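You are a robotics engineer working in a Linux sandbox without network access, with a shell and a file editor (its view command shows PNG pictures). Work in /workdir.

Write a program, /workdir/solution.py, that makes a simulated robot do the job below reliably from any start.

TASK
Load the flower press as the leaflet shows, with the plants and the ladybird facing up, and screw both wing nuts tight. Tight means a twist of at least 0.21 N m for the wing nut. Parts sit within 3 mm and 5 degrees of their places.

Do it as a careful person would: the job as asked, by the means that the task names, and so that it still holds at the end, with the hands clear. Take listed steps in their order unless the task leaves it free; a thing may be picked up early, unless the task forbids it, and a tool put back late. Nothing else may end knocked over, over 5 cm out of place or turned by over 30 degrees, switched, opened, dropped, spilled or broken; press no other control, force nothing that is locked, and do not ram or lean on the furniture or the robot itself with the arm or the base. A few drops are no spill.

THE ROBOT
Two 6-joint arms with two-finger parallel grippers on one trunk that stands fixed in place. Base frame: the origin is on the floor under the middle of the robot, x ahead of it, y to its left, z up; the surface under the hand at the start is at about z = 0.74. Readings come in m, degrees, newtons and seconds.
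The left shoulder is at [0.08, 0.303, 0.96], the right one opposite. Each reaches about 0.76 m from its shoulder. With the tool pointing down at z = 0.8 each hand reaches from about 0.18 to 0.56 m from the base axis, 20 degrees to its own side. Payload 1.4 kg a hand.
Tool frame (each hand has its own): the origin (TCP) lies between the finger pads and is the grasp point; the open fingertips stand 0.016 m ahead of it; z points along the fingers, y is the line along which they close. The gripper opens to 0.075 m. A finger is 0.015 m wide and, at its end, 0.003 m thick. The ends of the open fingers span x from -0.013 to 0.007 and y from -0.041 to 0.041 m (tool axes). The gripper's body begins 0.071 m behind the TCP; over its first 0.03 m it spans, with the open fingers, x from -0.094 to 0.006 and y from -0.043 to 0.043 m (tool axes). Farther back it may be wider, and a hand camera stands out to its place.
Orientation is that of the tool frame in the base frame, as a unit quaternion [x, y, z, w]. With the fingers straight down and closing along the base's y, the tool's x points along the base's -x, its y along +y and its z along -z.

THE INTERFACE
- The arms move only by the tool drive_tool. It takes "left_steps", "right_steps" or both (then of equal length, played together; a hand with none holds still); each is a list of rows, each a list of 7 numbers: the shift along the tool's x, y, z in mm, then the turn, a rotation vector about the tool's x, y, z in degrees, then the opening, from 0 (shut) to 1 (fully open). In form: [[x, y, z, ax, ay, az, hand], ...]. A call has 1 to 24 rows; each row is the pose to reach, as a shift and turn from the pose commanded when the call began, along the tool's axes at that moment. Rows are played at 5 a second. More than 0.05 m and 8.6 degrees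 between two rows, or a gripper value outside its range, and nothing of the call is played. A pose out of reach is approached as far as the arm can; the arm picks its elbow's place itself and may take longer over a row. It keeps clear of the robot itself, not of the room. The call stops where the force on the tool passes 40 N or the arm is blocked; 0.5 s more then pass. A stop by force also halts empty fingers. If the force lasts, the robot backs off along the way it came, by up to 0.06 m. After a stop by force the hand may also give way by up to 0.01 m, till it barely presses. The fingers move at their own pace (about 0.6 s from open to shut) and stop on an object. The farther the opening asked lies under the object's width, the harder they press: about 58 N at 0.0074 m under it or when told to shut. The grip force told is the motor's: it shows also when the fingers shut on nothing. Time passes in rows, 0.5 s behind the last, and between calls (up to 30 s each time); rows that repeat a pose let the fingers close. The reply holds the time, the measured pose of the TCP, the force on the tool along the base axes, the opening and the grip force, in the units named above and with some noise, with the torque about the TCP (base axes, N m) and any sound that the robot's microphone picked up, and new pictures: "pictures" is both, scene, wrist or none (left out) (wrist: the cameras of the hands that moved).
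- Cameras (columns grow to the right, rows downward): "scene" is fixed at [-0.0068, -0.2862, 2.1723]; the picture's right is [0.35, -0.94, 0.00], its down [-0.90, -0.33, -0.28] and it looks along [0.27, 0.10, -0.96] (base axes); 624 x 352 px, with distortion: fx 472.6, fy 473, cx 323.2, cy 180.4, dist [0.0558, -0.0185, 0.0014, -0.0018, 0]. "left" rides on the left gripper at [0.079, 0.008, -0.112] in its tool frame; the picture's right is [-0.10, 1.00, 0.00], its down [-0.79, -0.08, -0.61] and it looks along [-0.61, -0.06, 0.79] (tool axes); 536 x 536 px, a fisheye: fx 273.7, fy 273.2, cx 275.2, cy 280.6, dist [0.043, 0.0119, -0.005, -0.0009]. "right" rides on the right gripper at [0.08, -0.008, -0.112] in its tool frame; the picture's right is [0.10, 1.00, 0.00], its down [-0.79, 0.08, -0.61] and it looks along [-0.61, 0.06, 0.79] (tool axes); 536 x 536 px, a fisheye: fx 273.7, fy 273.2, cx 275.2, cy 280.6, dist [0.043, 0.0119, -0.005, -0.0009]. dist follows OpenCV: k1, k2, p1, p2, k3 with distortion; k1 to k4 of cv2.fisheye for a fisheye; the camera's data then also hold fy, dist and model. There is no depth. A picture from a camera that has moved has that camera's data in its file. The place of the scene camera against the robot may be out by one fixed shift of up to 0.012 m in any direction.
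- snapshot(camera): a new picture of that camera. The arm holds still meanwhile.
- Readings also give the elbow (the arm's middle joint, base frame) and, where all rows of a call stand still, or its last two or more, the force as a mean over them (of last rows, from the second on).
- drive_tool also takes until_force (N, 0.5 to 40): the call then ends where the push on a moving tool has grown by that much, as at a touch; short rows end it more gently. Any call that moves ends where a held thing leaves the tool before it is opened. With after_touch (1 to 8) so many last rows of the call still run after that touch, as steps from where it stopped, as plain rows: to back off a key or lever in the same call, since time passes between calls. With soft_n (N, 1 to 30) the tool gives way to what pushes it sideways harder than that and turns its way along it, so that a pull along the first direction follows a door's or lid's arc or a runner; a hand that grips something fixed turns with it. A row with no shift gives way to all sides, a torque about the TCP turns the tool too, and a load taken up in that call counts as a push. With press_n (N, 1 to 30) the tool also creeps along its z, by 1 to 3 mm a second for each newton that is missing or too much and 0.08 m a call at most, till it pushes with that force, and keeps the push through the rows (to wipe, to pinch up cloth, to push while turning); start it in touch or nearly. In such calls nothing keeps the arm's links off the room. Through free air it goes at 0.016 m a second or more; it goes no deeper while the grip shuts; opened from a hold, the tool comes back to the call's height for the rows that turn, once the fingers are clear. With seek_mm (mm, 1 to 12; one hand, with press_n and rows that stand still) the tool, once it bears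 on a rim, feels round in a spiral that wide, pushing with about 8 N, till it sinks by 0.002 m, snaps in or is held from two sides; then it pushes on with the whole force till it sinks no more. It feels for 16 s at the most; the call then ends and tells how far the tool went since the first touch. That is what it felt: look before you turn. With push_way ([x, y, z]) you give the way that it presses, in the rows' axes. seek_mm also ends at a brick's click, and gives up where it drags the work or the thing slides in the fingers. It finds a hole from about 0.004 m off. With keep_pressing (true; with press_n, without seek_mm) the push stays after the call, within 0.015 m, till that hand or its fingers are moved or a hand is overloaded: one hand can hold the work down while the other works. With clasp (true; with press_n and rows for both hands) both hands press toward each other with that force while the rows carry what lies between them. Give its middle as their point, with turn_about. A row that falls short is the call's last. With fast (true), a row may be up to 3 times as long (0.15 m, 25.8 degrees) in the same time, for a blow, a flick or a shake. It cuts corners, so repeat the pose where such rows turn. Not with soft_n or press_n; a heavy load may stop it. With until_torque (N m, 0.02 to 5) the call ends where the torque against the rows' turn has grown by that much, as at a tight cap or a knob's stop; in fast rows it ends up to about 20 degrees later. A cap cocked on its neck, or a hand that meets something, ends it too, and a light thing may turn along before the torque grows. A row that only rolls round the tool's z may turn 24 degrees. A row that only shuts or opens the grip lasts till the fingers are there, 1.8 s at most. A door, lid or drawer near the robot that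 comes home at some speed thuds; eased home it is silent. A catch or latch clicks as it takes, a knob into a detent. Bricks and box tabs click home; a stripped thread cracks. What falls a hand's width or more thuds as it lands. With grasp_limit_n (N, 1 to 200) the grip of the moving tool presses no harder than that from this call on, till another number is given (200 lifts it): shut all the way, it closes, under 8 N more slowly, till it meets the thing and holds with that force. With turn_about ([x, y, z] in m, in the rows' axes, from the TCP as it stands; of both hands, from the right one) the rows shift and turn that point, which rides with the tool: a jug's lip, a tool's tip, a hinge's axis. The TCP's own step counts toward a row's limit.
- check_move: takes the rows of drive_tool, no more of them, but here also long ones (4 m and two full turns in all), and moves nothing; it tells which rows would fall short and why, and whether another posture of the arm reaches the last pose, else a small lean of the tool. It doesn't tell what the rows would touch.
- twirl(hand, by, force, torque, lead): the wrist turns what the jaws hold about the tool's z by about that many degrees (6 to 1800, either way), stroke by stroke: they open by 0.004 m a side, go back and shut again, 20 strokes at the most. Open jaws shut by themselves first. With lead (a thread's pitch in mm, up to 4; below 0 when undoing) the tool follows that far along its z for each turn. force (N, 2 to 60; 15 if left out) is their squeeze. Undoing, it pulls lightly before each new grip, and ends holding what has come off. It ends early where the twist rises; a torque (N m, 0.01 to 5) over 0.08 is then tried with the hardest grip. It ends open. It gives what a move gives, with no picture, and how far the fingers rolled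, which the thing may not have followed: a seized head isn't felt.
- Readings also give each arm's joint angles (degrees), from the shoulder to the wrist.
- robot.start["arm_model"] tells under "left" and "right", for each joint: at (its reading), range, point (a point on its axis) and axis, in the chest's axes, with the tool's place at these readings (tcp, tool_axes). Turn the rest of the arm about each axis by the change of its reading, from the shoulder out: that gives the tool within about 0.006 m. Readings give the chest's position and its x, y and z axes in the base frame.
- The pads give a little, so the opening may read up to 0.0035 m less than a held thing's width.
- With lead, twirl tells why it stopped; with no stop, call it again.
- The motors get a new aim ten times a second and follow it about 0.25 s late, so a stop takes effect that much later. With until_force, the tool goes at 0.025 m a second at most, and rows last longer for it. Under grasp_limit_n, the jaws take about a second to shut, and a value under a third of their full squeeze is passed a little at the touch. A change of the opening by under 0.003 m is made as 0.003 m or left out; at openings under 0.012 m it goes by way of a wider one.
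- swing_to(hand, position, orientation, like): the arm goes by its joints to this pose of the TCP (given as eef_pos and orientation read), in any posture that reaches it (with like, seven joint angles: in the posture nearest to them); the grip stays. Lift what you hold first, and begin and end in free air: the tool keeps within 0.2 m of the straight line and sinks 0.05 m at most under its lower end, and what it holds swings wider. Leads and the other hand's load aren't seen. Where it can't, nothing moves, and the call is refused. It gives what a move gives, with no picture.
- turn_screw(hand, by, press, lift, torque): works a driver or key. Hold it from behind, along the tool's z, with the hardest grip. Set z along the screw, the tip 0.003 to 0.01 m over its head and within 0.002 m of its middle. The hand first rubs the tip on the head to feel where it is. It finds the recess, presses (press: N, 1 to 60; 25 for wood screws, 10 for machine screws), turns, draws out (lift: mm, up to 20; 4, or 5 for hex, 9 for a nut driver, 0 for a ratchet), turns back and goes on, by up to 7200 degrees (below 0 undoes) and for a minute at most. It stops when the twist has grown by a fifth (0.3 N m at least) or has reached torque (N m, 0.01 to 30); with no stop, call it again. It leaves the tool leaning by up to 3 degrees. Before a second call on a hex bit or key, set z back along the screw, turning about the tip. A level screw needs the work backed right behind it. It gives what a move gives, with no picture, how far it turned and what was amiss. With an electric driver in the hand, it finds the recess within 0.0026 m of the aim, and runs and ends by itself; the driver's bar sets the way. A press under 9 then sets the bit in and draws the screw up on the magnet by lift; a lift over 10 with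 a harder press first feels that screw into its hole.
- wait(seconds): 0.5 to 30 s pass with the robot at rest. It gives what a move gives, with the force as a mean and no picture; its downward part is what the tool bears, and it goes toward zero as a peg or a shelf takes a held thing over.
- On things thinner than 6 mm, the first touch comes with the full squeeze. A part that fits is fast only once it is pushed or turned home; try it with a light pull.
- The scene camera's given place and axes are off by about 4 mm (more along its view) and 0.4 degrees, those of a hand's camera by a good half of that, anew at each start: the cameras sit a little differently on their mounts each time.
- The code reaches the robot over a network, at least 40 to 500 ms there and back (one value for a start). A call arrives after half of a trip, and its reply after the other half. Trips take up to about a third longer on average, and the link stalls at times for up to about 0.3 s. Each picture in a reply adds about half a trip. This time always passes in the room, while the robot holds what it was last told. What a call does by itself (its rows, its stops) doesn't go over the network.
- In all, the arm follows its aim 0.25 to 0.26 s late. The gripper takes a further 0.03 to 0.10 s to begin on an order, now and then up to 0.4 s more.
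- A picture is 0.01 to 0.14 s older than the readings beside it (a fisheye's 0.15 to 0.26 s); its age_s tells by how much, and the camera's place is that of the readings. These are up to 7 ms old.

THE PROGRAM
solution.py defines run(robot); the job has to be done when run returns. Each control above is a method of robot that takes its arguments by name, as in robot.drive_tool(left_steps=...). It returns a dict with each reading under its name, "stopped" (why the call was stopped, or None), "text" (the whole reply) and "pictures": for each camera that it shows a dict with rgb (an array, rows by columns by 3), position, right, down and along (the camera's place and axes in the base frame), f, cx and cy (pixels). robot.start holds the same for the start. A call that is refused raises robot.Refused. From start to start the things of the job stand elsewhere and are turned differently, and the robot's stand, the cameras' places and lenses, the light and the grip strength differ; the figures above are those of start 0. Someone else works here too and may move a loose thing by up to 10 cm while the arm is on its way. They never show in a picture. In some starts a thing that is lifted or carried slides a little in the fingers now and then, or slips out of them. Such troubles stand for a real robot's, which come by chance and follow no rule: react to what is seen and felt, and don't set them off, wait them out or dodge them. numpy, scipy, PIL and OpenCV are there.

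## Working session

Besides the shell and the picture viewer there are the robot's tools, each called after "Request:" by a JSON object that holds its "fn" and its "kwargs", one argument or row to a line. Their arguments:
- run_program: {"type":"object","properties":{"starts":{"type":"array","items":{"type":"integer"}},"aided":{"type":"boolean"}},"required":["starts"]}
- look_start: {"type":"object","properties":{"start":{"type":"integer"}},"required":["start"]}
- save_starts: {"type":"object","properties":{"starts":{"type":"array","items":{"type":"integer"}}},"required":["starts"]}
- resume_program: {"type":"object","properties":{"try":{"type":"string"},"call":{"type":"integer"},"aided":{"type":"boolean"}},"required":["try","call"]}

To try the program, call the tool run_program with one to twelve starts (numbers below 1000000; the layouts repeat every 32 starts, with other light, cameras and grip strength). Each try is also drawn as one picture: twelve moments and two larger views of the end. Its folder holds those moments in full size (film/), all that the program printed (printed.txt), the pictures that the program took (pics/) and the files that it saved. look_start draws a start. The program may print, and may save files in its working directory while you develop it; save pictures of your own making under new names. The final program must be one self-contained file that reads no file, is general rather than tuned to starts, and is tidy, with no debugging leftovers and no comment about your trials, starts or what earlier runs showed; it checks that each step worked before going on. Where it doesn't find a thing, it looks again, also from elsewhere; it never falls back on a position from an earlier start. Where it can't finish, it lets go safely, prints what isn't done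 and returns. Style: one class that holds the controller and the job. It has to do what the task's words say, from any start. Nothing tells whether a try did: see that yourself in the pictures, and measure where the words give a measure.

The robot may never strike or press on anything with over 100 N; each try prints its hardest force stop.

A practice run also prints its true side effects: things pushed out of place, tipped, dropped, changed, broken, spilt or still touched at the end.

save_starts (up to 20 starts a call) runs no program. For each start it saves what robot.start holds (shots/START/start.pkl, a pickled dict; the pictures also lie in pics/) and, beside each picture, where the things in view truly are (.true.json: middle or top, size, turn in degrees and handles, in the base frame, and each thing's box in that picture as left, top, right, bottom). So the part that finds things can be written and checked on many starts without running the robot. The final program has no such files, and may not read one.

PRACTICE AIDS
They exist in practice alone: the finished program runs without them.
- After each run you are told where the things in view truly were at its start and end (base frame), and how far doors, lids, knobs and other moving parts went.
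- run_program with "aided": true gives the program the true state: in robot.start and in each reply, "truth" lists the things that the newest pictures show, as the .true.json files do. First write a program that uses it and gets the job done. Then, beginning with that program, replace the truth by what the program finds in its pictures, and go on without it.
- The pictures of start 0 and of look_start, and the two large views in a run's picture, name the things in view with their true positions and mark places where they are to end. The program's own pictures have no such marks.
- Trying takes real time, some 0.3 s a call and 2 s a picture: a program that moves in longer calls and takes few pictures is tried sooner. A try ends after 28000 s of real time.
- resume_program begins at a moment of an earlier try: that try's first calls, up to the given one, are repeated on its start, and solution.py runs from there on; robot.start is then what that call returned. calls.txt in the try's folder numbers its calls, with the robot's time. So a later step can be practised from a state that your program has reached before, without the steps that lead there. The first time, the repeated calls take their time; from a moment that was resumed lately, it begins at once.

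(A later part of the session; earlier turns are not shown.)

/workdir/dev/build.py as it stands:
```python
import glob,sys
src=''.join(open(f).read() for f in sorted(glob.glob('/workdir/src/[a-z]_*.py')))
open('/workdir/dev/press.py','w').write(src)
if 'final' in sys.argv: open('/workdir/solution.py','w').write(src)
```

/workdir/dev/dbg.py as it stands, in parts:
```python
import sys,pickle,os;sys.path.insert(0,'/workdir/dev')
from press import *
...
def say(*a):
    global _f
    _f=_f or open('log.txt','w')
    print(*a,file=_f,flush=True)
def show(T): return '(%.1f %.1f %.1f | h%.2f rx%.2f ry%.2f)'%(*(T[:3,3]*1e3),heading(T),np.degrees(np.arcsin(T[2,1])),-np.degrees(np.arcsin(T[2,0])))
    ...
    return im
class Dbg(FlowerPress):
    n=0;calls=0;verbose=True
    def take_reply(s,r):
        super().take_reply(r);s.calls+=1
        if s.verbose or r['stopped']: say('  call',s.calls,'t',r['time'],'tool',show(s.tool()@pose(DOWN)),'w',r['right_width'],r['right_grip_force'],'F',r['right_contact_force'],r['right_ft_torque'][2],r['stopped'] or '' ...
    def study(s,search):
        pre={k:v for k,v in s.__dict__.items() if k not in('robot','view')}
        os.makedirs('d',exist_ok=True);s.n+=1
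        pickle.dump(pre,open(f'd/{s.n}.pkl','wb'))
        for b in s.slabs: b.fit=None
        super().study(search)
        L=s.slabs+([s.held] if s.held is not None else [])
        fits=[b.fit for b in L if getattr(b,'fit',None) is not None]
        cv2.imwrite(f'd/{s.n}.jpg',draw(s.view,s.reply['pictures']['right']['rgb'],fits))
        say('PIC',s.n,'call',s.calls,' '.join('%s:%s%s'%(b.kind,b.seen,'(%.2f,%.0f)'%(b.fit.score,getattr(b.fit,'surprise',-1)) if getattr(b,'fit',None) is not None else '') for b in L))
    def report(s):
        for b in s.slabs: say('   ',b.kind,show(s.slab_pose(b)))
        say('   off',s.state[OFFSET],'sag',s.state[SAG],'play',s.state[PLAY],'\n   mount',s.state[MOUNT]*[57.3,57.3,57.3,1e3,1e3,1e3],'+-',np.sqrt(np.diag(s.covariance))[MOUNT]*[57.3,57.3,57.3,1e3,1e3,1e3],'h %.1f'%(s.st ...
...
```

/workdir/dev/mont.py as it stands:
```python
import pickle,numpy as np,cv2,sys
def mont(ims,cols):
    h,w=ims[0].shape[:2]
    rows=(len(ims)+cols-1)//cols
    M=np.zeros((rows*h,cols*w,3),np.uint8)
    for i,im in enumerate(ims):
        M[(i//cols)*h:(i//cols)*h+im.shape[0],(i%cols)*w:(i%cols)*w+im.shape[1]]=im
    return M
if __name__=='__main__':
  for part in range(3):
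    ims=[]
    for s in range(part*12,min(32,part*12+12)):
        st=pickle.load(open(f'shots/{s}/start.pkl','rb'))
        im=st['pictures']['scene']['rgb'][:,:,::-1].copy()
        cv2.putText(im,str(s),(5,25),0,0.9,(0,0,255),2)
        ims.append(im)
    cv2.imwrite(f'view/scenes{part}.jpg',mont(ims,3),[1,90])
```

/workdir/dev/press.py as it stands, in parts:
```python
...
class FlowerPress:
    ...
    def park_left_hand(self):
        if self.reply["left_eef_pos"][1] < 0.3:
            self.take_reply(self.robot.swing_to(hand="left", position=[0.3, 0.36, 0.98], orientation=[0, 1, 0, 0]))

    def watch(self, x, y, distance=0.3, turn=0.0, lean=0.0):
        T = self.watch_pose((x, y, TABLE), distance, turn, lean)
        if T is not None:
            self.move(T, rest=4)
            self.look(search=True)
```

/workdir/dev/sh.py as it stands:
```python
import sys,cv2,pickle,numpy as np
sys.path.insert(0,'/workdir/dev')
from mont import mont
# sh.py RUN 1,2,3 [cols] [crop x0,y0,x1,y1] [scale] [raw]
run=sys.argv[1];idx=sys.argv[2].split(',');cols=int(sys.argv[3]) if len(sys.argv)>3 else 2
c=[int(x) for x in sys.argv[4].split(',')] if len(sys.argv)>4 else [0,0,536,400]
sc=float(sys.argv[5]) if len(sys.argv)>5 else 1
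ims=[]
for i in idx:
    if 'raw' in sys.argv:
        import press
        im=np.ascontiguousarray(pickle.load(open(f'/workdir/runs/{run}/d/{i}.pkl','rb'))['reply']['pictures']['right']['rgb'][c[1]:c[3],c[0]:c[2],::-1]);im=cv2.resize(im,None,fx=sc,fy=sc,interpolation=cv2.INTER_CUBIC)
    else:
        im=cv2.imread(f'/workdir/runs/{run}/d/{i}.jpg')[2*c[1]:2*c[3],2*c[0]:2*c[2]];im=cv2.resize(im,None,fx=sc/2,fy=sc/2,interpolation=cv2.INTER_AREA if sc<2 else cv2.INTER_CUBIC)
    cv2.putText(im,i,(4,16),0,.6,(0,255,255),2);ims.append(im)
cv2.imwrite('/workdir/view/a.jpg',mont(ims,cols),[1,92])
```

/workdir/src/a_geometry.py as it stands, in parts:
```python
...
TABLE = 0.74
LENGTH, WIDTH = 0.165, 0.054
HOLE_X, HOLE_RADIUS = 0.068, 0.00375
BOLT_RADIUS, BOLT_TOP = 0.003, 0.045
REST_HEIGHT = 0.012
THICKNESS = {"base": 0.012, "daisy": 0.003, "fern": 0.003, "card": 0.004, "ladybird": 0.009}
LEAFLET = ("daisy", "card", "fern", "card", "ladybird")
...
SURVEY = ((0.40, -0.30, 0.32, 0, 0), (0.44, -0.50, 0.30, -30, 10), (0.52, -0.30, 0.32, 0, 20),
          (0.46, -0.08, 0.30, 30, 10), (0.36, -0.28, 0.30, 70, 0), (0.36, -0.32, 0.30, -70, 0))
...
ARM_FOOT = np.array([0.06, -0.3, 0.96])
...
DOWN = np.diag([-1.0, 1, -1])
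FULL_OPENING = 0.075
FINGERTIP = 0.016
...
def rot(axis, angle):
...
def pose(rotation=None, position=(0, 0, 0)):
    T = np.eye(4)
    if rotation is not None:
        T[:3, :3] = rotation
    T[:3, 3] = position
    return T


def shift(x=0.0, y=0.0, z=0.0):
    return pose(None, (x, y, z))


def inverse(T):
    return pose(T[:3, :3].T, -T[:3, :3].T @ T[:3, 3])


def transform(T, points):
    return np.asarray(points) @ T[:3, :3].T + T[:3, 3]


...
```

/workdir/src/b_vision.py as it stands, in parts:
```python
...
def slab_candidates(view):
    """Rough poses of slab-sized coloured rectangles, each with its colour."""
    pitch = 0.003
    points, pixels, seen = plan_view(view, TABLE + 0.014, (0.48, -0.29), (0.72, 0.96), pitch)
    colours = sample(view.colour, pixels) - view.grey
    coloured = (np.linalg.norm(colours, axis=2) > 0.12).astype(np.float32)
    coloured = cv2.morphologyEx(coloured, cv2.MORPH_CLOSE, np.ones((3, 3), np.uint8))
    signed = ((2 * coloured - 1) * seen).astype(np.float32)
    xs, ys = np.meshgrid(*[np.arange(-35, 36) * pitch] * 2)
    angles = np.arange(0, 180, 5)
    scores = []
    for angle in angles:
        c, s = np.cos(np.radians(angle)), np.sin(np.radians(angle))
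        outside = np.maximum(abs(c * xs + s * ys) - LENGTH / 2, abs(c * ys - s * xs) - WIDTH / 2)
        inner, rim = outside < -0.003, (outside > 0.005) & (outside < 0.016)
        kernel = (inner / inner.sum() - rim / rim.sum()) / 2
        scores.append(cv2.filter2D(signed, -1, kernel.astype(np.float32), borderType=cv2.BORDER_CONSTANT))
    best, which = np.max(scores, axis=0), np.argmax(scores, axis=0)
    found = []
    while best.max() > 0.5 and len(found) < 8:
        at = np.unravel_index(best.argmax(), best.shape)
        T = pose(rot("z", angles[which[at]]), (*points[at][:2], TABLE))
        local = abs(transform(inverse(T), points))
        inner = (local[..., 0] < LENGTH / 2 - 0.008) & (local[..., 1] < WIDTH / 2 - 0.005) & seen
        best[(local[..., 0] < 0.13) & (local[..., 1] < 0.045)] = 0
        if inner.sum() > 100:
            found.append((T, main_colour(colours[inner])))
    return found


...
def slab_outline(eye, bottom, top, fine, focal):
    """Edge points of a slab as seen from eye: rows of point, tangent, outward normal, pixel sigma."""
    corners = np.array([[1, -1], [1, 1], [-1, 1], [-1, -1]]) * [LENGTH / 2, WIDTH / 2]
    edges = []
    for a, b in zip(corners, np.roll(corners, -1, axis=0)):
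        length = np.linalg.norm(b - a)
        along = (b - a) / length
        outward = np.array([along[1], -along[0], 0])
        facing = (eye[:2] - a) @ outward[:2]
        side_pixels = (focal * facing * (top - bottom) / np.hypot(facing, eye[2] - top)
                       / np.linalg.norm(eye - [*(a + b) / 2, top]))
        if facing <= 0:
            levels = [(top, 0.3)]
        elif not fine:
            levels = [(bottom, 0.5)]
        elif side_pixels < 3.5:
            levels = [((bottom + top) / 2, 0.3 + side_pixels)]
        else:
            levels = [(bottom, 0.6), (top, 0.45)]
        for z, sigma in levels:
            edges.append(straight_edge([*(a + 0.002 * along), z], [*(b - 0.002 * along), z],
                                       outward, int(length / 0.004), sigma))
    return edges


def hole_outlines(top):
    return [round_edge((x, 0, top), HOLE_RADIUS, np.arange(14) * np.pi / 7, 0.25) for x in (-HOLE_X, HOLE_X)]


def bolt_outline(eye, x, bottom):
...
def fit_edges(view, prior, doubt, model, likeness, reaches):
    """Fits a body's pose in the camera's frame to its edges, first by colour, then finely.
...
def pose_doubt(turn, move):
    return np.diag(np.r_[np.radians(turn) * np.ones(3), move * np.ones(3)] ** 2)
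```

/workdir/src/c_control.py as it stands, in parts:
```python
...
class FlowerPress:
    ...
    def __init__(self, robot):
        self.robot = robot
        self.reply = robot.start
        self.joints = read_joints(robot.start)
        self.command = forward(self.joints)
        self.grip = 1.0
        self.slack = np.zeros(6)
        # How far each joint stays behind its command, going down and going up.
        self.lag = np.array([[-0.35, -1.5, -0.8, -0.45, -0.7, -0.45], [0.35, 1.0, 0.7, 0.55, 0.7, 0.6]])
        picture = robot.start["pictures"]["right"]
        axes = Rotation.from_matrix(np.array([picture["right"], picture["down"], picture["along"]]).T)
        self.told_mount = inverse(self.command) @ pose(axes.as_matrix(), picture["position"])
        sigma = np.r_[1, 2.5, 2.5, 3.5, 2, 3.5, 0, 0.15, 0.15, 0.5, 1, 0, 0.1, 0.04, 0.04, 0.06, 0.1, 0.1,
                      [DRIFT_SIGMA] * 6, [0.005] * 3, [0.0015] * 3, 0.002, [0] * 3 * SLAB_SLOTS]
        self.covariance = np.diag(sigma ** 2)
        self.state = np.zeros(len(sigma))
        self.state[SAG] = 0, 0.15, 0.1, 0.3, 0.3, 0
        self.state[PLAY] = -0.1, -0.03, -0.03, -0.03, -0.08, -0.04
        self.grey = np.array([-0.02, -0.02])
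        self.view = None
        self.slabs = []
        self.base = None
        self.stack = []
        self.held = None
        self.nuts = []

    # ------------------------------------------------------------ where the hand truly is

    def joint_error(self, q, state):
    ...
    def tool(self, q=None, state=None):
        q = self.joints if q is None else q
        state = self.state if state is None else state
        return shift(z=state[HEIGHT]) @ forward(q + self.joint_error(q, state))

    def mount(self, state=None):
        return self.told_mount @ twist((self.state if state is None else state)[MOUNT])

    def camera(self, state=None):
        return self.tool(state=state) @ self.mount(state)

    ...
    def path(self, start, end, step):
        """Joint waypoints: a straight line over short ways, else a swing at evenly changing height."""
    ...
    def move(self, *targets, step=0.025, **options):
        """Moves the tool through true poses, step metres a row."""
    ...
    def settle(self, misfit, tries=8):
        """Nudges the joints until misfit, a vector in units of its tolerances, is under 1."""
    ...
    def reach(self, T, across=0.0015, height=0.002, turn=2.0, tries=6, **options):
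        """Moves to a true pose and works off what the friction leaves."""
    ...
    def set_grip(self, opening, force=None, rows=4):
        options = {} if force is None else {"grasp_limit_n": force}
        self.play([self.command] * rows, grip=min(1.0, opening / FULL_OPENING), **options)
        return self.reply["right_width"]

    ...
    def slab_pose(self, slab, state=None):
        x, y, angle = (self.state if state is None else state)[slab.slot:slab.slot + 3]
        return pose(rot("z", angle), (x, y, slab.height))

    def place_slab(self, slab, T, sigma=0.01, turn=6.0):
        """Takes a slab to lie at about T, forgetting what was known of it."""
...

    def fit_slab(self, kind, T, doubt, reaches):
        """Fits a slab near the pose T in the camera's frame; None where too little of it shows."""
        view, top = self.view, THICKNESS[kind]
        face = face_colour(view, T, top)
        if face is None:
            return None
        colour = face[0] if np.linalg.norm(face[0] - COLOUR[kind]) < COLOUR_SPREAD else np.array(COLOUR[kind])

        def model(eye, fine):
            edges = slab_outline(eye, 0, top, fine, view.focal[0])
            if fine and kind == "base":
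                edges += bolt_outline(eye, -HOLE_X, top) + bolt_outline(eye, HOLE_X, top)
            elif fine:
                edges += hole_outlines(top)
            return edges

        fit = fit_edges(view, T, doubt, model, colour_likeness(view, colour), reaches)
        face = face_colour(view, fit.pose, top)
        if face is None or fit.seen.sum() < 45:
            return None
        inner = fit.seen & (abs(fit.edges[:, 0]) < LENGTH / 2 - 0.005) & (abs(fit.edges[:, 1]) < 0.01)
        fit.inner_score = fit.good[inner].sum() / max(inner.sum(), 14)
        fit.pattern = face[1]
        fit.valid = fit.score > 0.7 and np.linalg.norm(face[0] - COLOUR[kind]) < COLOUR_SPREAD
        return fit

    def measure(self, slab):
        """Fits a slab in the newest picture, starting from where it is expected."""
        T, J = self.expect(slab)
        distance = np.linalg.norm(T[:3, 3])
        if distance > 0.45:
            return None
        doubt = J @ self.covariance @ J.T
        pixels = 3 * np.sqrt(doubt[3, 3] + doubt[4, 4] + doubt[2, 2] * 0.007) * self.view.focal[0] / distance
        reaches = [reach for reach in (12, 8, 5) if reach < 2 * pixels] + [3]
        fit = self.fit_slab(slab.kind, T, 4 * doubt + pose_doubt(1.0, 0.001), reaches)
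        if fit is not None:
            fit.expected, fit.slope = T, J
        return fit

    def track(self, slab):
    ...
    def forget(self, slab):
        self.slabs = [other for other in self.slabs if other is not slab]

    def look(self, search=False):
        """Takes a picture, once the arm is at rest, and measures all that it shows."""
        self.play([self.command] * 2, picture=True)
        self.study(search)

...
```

View /workdir/view/a.jpg

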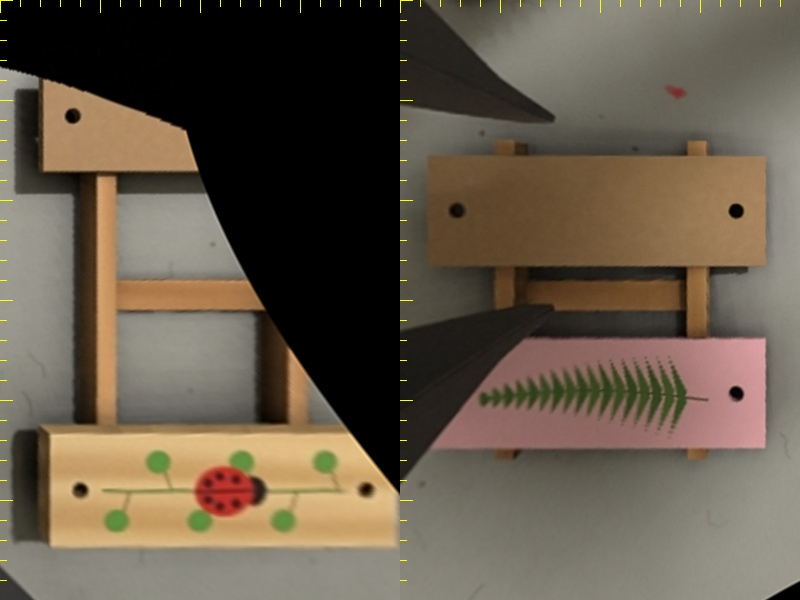

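```bash
cd /workdir; python - <<'E'
f='src/c_control.py';s=open(f).read()
s=s.replace('''        fit = self.fit_slab(slab.kind, T, 4 * doubt + pose_doubt(1.0, 0.001), reaches)
        if fit is not None:
            fit.expected, fit.slope = T, J
        return fit
''','''        doubt = 4 * doubt + pose_doubt(1.0, 0.001)
        if slab.kind == "base" and self.stack:
            fit = self.fit_stack(T, doubt, reaches)
        else:
            fit = self.fit_slab(slab.kind, T, doubt, reaches)
        if fit is not None:
            fit.expected, fit.slope = T, J
        return fit

    def stack_height(self):
        return sum(THICKNESS[kind] for kind in ("base", *self.stack))

    def fit_stack(self, T, doubt, reaches):
        """Fits the loaded press: its top sheet first, then the bolts, on which that sheet has some play."""
        top = self.stack_height()
        lift = shift(z=top - THICKNESS[self.stack[-1]])
        sheet = self.fit_slab(self.stack[-1], T @ lift, doubt, reaches, top - THICKNESS[self.stack[-1]])
        if sheet is None:
            return None
        lever = np.eye(6)
        lever[3, 1], lever[4, 0] = lift[2, 3], -lift[2, 3]
        play = pose_doubt([0.01, 0.01, 0.4], [0.0006, 0.0006, 0.0001])
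        information = lever.T @ np.linalg.solve(np.eye(6) + sheet.information @ play, sheet.information) @ lever

        def model(eye, fine):
            return bolt_outline(eye, -HOLE_X, top) + bolt_outline(eye, HOLE_X, top)

        fit = fit_edges(self.view, sheet.pose @ inverse(lift), np.linalg.inv(information + np.linalg.inv(doubt)),
                        model, None, ())
        fit.information = fit.information + information
        fit.inner_score = fit.good.sum() / max(fit.seen.sum(), 14)
        fit.score, fit.pattern, fit.valid, fit.sheet = sheet.score, sheet.pattern, sheet.valid, sheet
        return fit
''')
s=s.replace("def fit_slab(self, kind, T, doubt, reaches):","def fit_slab(self, kind, T, doubt, reaches, below=0.0):")
s=s.replace("edges = slab_outline(eye, 0, top, fine, view.focal[0])","edges = slab_outline(eye, -below, top, fine, view.focal[0])")
s=s.replace("            elif fine:\n                edges += hole_outlines(top)","            elif fine and not below:\n                edges += hole_outlines(top)")
s=s.replace("        self.nuts = []\n","        self.nuts = []\n        self.rests = []\n        self.turned = None\n")
s=s.replace("T = pose(rot(\"z\", angles[which[at]])","XX")
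open(f,'w').write(s)
f='src/b_vision.py';s=open(f).read()
s=s.replace('angles = np.arange(0, 180, 5)','angles = np.arange(-180, 0, 5)')
s=s.replace('''        elif not fine:
            levels = [(bottom, 0.5)]
''','''        elif not fine:
            levels = [(max(bottom, 0), 0.5)]
        elif bottom < 0 and side_pixels < 3.5:
            levels = [(top, 0.3 + side_pixels)]
        elif bottom < 0:
            levels = [(top, 1.5)]
''')
s+='''def hand_points(opening):
    """Points on the hand's surface in the tool's frame."""
    share = np.linspace(0, 1, 9)[:, None] ** 2
    lines = []
    for side in (-1, 1):
        for inner, outer in ((0, 0), (0.004, 0.026)):
            a, b = side * (opening / 2 + inner), side * (opening / 2 + outer)
            lines += [((0.001, a, FINGERTIP), (0.008, b, -0.066)), ((-0.008, a, FINGERTIP), (-0.088, b, -0.066))]
    for x, y, z in ((-0.094, 0.05, -0.071), (0.008, 0.05, -0.071), (-0.094, 0.05, -0.11), (0.05, 0.03, -0.085),
                    (0.075, 0.025, -0.09), (0.1, 0.025, -0.11), (0.105, 0.025, -0.135)):
        lines += [((x, 0, z), (x, -y, z)), ((x, 0, z), (x, y, z))]
    return np.concatenate([np.array(a) + share * np.subtract(b, a) for a, b in lines])


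def box_distance(box, points):
    """The distance of points from a box that stands on the table, given as pose, half sizes and top."""
    T, half_length, half_width, top = box
    local = transform(inverse(T), points)
    gaps = np.c_[abs(local[:, 0]) - half_length, abs(local[:, 1]) - half_width, points[:, 2] - top]
    return np.linalg.norm(np.maximum(gaps, 0), axis=1) + np.minimum(gaps.max(1), 0)


'''
open(f,'w').write(s)
E
cat > src/e_sheets.py <<'E'
    # ------------------------------------------------------------ keeping clear

    def obstacles(self, spare=None):
        """Boxes round all that stands on the table, but for one thing."""
        boxes = []
        for slab in self.slabs:
            T = self.slab_pose(slab)
            if slab is self.base:
                boxes.append((T, LENGTH / 2, WIDTH / 2, TABLE + self.stack_height()))
                boxes += [(T @ shift(x), 0.005, 0.005, TABLE + BOLT_TOP) for x in (-HOLE_X, HOLE_X)]
            elif slab is not spare:
                boxes.append((T, LENGTH / 2, WIDTH / 2, slab.height + THICKNESS[slab.kind]))
        for T in self.rests:
            boxes += [(T @ shift(x), 0.005, 0.045, TABLE + REST_HEIGHT) for x in (-0.048, 0.048)]
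            boxes.append((T, 0.048, 0.045, TABLE + 0.004))
        boxes += [(nut.pose, 0.014, 0.014, TABLE + 0.018) for nut in self.nuts if nut is not spare and nut.loose]
        return boxes

    @staticmethod
    def clearance(T, opening, boxes):
        """How much room the hand has left, after an allowance that grows away from the fingertips."""
        local = hand_points(opening)
        points = transform(T, local)
        room = points[:, 2] - TABLE
        for box in boxes:
            if np.linalg.norm(box[0][:2, 3] - T[:2, 3]) < 0.28:
                room = np.minimum(room, box_distance(box, points))
        return (room - 0.0005 - 0.06 * (FINGERTIP - local[:, 2])).min()

    def raised(self, T, height):
        """T lifted by height and, where the arm can't reach that, drawn toward the robot as well."""
        inward = ARM_FOOT - T[:3, 3]
        inward = inward * [1, 1, 0] / np.hypot(*inward[:2])
        for share in np.arange(0, 2, 0.125):
            lifted = shift(*(height * (share * inward + [0, 0, 1]))) @ T
            if self.margin(lifted) > 1:
                break
        return lifted

    def travel(self, T, height=0.075, **options):
        """Goes to T with the TCP at least so high over the table on the way."""
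        here = self.tool()
        stops = [self.raised(P, TABLE + height - P[2, 3]) for P in (here, T) if P[2, 3] < TABLE + height - 0.005]
        return self.move(*[P for P in stops if self.margin(P) > 0], T, rest=4, **options)

    # ------------------------------------------------------------ sheets

    def sheet_grips(self, sheet):
        """Tool poses in a sheet's frame that pinch its long edges, the plainest first, each with a cost."""
        grips = []
        for flip, along, pitch, roll in itertools.product((0, 180), (0, -0.015, 0.015, -0.03, 0.03),
                                                          (0, -10, 10, -20, 20, -30), (0, -4, 4, -8, 8)):
            if roll and (sheet.kind == "ladybird" or sheet.height < TABLE + 0.006):
                continue
            R = rot("z", flip) @ rot("x", roll) @ rot("y", pitch) @ DOWN
            tips = np.array([(x, y, FINGERTIP) for x in (0.001, -0.008) for y in (-0.027, 0.027)]) @ R.T
            depth = min(0.003 + tips[:, 2].max() - tips[:, 2].min(), sheet.height - TABLE - 0.0008)
            position = np.array([along, 0, -depth]) - [*tips[:, :2].mean(0), tips[:, 2].min()]
            grips.append((abs(along) / 0.015 + abs(pitch) / 10 + abs(roll) / 2, pose(R, position)))
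        return sorted(grips, key=lambda grip: grip[0])

    def over_press(self, in_sheet, turned, height, aside=0.0):
        """The tool pose that holds a sheet level over the press."""
        return self.slab_pose(self.base) @ pose(rot("z", turned), (0, aside, height)) @ in_sheet

    def plan_sheet(self, sheet, T):
        """The best grip on a sheet at T that also serves at the press, and which way round it goes on."""
        boxes, best, lowest = self.obstacles(sheet), None, np.inf
        for cost, grip in self.sheet_grips(sheet):
            if cost >= lowest:
                break
            pick = T @ grip
            margin = min(self.margin(pick), self.margin(shift(z=0.015) @ pick) + 2)
            if margin < 4 or self.clearance(pick, SHEET_OPENING, boxes) < 0:
                continue
            for turned in (0, 180):
                placing = min(self.margin(self.over_press(grip, turned, z)) for z in (0.015, BOLT_TOP + 0.02))
                total = (cost + max(0, 12 - margin) / 4 + max(0, 15 - placing) / 3
                         + (8 if self.turned not in (None, turned) else 0))
                if placing > 4 and total < lowest:
                    best, lowest = SimpleNamespace(grip=grip, turned=turned, cost=total), total
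        return best

    def draw_nearer(self, sheet):
        """Slides a sheet that is too far for a pinch toward the robot, with the fingertips on its top."""
        T = self.slab_pose(sheet)
        inward = T[:3, 1] * np.sign((ARM_FOOT - T[:3, 3]) @ T[:3, 1])
        way = 0.02
        while way < 0.15 and self.plan_sheet(sheet, shift(*(way - 0.015) * inward) @ T) is None:
            way += 0.01
        top = transform(T, [0, 0, THICKNESS[sheet.kind]])
        radial = np.degrees(np.arctan2(top[1] - ARM_FOOT[1], top[0] - ARM_FOOT[0]))
        boxes = self.obstacles(sheet)
        for nearer, lean, turn in itertools.product((0, 0.015), range(10, 65, 5), (0, 45, -45, 90, -90, 110, -110)):
            R = rot("z", radial) @ rot("y", -lean) @ rot("z", turn) @ DOWN
            tips = np.array([(x, y, FINGERTIP) for x in (0.001, -0.008) for y in (-0.003, 0.003)]) @ R.T
            touch = pose(R, top + nearer * inward - tips[tips[:, 2].argmin()])
            poses = [shift(z=0.02) @ touch, touch, shift(*way * inward) @ touch]
            if (min(map(self.margin, poses)) > 5 and self.clearance(touch, 0, [(T, 0.09, 0.03, top[2] - 0.002)]) > 0
                    and min(self.clearance(P, 0, boxes) for P in poses) > 0):
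                break
        else:
            raise RuntimeError("the %s sheet is out of reach" % sheet.kind)
        self.travel(poses[0], grip=0.0)
        self.look()
        push = shift(z=-0.005)
        self.move(push @ poses[1], step=0.004, learn=False)
        self.move(push @ poses[2], step=0.004, learn=False)
        self.move(self.raised(poses[2], 0.04), step=0.01)
        self.place_slab(sheet, shift(*way * inward) @ T, 0.02)
        self.watch(*self.slab_pose(sheet)[:2, 3], 0.24)

    def pick_sheet(self, sheet, plan):
        """Pinches a sheet by its long edges and lifts it; tells whether it is in the hand."""
        planned = self.slab_pose(sheet)
        self.travel(self.raised(planned @ plan.grip, 0.035), grip=SHEET_OPENING / FULL_OPENING)
        self.look()
        if not sheet.seen or self.margin(self.slab_pose(sheet) @ plan.grip) < 1:
            return False
        grasp = self.slab_pose(sheet) @ plan.grip
        self.reach(self.raised(grasp, 0.016), 0.003, 0.004, 3, step=0.008)
        self.reach(grasp, 0.002, 0.0015, 2, step=0.005)
        width = self.set_grip(0, SHEET_SQUEEZE, 7)
        if abs(width - WIDTH) > 0.004:
            self.set_grip(SHEET_OPENING)
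            self.move(self.raised(grasp, 0.04), step=0.01)
            return False
        sheet.in_camera = inverse(self.camera()) @ self.slab_pose(sheet)
        self.held = sheet
        self.forget(sheet)
        self.move(self.raised(self.tool(), 0.03), step=0.006, rest=0)
        return True

    def holds_sheet(self):
        return abs(self.reply["right_width"] - WIDTH) < 0.005 and self.held.seen

    def thread_sheet(self, sheet, turned):
        """Lowers the held sheet over both bolts; tells whether they came through its holes."""
        holes = np.array([(-HOLE_X, 0, 0), (HOLE_X, 0, 0)])

        def target(height, aside=0.0):
            return self.over_press(inverse(self.mount() @ sheet.in_camera), turned, height, aside)

        def offsets(tool, height):
            held = self.mount() @ sheet.in_camera
            return transform(tool @ held, holes) - transform(target(height) @ held, holes)

        def misfit(height):
            return lambda tool: np.r_[((offsets(tool, height) - nudge) / [0.0009, 0.0009, 0.004]).ravel(),
                                      (tool @ self.mount() @ sheet.in_camera)[2, 1] / 0.05]

        for attempt in range(8):
            nudge = 0.0011 * (attempt > 1) * np.array([np.cos(2.4 * attempt), np.sin(2.4 * attempt), 0])
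            views = [target(BOLT_TOP + 0.018, side * 0.048) for side in (-1, 1)]
            self.travel(max(views, key=self.margin))
            self.look()
            if not self.holds_sheet() or not self.base.seen:
                return False
            self.move(target(BOLT_TOP + 0.014), shift(*nudge) @ target(BOLT_TOP + 0.005), step=0.006)
            self.look()
            if not self.holds_sheet():
                return False
            self.settle(misfit(BOLT_TOP + 0.004))
            for depth in (-0.001, 0.002, 0.005, 0.008):
                self.move(shift(*nudge) @ target(BOLT_TOP - depth), step=0.001, learn=False)
                if depth < 0:
                    self.settle(misfit(BOLT_TOP - depth), 2)
                if offsets(self.tool(), BOLT_TOP)[:, 2].max() < -0.004:
                    below = -transform(inverse(self.mount() @ sheet.in_camera), hand_points(WIDTH))[:, 2].min()
                    self.move(target(self.stack_height() + below + 0.0005), step=0.003, learn=False)
                    return True
            self.move(target(BOLT_TOP + 0.015), step=0.004)
        return False

    def load_sheet(self, kind):
        for _ in range(8):
            sheets = [slab for slab in self.slabs if slab.kind == kind]
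            sheet = min(sheets, key=lambda slab: self.slab_pose(slab)[1, 3])
            plan = self.plan_sheet(sheet, self.slab_pose(sheet))
            if plan is None or plan.cost > 8:
                self.draw_nearer(sheet)
                continue
            if not self.pick_sheet(sheet, plan):
                continue
            if not self.thread_sheet(sheet, plan.turned):
                raise RuntimeError("threading failed")
            self.set_grip(0.063)
            self.held = None
            self.turned = plan.turned
            self.stack.append(kind)
            self.place_slab(self.base, self.slab_pose(self.base), 0.002, 1.5)
            self.move(self.raised(self.tool(), 0.045), step=0.008, rest=4)
            self.look()
            return

E
sed -i 's/^FINGERTIP = .*/&\nSHEET_OPENING, SHEET_SQUEEZE = 0.067, 12/' src/a_geometry.py
python dev/build.py
python - <<'E'
s=open('/workdir/dev/dbg.py').read()
s=s.replace("        cv2.imwrite(f'd/","        fits+=[f.sheet for f in fits if hasattr(f,'sheet')]\n        cv2.imwrite(f'd/")
s=s.replace("    def report(s):","""    def __getattribute__(s,n):
        f=object.__getattribute__(s,n)
        if n in TRACE:
            def g(*a,**k):
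                say('>',n,s.calls,*[getattr(x,'kind',x if isinstance(x,(str,int,float)) else '') for x in a]);r=f(*a,**k)
                say('<',n,s.calls,r if not isinstance(r,SimpleNamespace) else {k:(show(v) if isinstance(v,np.ndarray) and v.shape==(4,4) else v) for k,v in r.__dict__.items()});return r
            return g
        return f
    def report(s):""")
s=s.replace("class Dbg(","TRACE={'load_sheet','draw_nearer','pick_sheet','thread_sheet'}\nclass Dbg(")
open('/workdir/dev/dbg.py','w').write(s)
E
cat > solution.py <<'E'
import sys;sys.path.insert(0,'/workdir/dev')
from dbg import *
def run(robot):
    p=Dbg(robot)
    p.park_left_hand()
    for v in SURVEY: p.watch(*v)
    p.rests=[p.slab_pose(b) for b in p.slabs if b is not p.base]
    p.report()
    for k in LEAFLET: p.load_sheet(k)
    p.report()
    pickle.dump({k:v for k,v in p.__dict__.items() if k not in('robot','view')},open('end.pkl','wb'))
E
```

```text
(no output)
```

Request:
{"fn": "run_program", "kwargs": {
  "starts": [0]
}}

```text
start 0: the program crashed; ended at 61 s after 22 calls; force stops 0; side effects: none; picture: runs/015_start0/film.png
truly, at the start (base frame, m): flower press base middle [0.423, -0.284, 0.762], turned 166.0 degrees; daisy blotter middle [0.424, -0.038, 0.753], turned -100.0 degrees; corrugated card middle [0.411, -0.466, 0.754], turned -79.0 degrees; fern blotter middle [0.5, -0.449, 0.753], turned -79.0 degrees; corrugated card middle [0.335, -0.022, 0.754], turned -100.0 degrees; ladybird board middle [0.512, -0.054, 0.756], turned -100.0 degrees; wing nut middle [0.588, -0.135, 0.747], turned -91.0 degrees; wing nut middle [0.302, -0.557, 0.747], turned -14.0 degrees; stubby screwdriver middle [0.283, 0.271, 0.792], turned 86.0 degrees; cross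 screw middle [0.283, 0.33, 0.752], turned 110.0 degrees; cross screw middle [0.283, 0.37, 0.752], turned 90.0 degrees; fittings stand middle [0.283, 0.379, 0.758], turned -90.0 degrees; name plate middle [0.283, 0.475, 0.762], turned -90.0 degrees; dinosaur stand middle [0.414, 0.42, 0.748], turned -90.0 degrees; orange rib middle [0.428, 0.185, 0.793], turned 0.0 degrees; tail spike piece middle [0.382, 0.185, 0.768], turned 0.0 degrees
truly, at the end (base frame, m): flower press base middle [0.423, -0.284, 0.762], turned 166.0 degrees; daisy blotter middle [0.408, -0.334, 0.756], turned 166.0 degrees; corrugated card middle [0.411, -0.466, 0.754], turned -79.0 degrees; fern blotter middle [0.5, -0.449, 0.753], turned -79.0 degrees; corrugated card middle [0.335, -0.022, 0.754], turned -100.0 degrees; ladybird board middle [0.512, -0.054, 0.756], turned -100.0 degrees; wing nut middle [0.588, -0.135, 0.747], turned -91.0 degrees; wing nut middle [0.302, -0.557, 0.747], turned -14.0 degrees; drying rest middle [0.455, -0.458, 0.746], turned -79.0 degrees; stubby screwdriver middle [0.283, 0.271, 0.792], turned 86.0 degrees; cross screw middle [0.283, 0.33, 0.752], turned 110.0 degrees; cross screw middle [0.283, 0.37, 0.752], turned 90.0 degrees; fittings stand middle [0.283, 0.379, 0.758], turned -90.0 degrees; name plate middle [0.283, 0.475, 0.762], turned -90.0 degrees; dinosaur stand middle [0.414, 0.42, 0.748], turned -90.0 degrees; orange rib middle [0.428, 0.185, 0.793], turned 0.0 degrees
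Traceback (most recent call last):
  File "solution.py", line 9, in run
    for k in LEAFLET: p.load_sheet(k)
                      ~~~~~~~~~~~~^^^
  File "/workdir/dev/dbg.py", line 39, in g
    say('>',n,s.calls,*[getattr(x,'kind',x if isinstance(x,(str,int,float)) else '') for x in a]);r=f(*a,**k)
                                                                                                    ~^^^^^^^^
  File "/workdir/dev/press.py", line 1028, in load_sheet
    raise RuntimeError("threading failed")
RuntimeError: threading failed
```

```bash
cd /workdir; grep -v "^  call" runs/015_start0/log.txt | cut -c1-130 | tail -n +14
```

```text
   mount [-0.13 -0.09 -0.02 -0.83  0.95 -0.02] +- [ 0.11  0.20  0.24  0.79  0.98  1.17] h -0.2 lag [-0.39 -1.33 -1.06 -0.48 -0.65 
> load_sheet 13 daisy
> pick_sheet 13 daisy 
PIC 7 call 16 base:None ladybird:True(0.98,6) card:True(0.98,3) daisy:True(1.00,1) fern:None card:None
< pick_sheet 20 True
> thread_sheet 20 daisy 180
PIC 8 call 22 base:True(1.00,3) ladybird:True(0.99,2) card:None fern:True(0.99,0) card:True(0.99,1) daisy:False(0.34,-1)
< thread_sheet 22 False
```

```bash
cd /workdir; grep "^  call" runs/015_start0/log.txt | cut -c1-170 | tail -n 8; python dev/sh.py 015_start0 8 1 0,0,536,400 1.2 raw; tail -5 runs/015_start0/calls.txt | cut -c1-200
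```

```text
  call 15 t 44.3 tool (431.0 -40.2 800.9 | h79.88 rx0.24 ry-0.29) w 0.067 0.1 F [0.0, 0.3, 1.2] -0.03  
  call 16 t 45.6 tool (431.0 -40.2 800.9 | h79.88 rx0.24 ry-0.29) w 0.067 0.1 F [0.0, -0.4, 1.9] 0.01  
  call 17 t 47.9 tool (431.6 -40.1 781.9 | h79.97 rx0.28 ry-0.22) w 0.067 0.0 F [-1.0, -0.4, 1.1] -0.04  
  call 18 t 50.1 tool (431.7 -41.0 766.0 | h79.92 rx-0.12 ry-0.23) w 0.067 0.0 F [0.4, -0.2, 1.1] 0.02  
  call 19 t 53.2 tool (431.6 -41.3 764.6 | h79.90 rx-0.05 ry-0.15) w 0.0537 9.3 F [0.8, 0.4, 2.9] 0.05  
  call 20 t 55.2 tool (430.6 -42.4 790.1 | h79.89 rx0.44 ry0.39) w 0.0537 9.9 F [0.0, 0.5, -2.1] -0.02  
  call 21 t 59.6 tool (415.4 -331.0 815.3 | h-14.51 rx-0.47 ry0.04) w 0.0418 0.0 F [1.9, -0.5, -1.6] 0.03 stopped in row 18 (right hand): the held thing left the tool; th
  call 22 t 60.8 tool (415.2 -331.2 815.1 | h-14.45 rx-0.54 ry0.09) w 0.0238 0.0 F [1.1, -0.2, 0.6] 0.01  
18 50.1 s drive_tool
19 53.2 s drive_tool
20 55.2 s drive_tool
21 59.6 s drive_tool
22 60.8 s drive_tool
```

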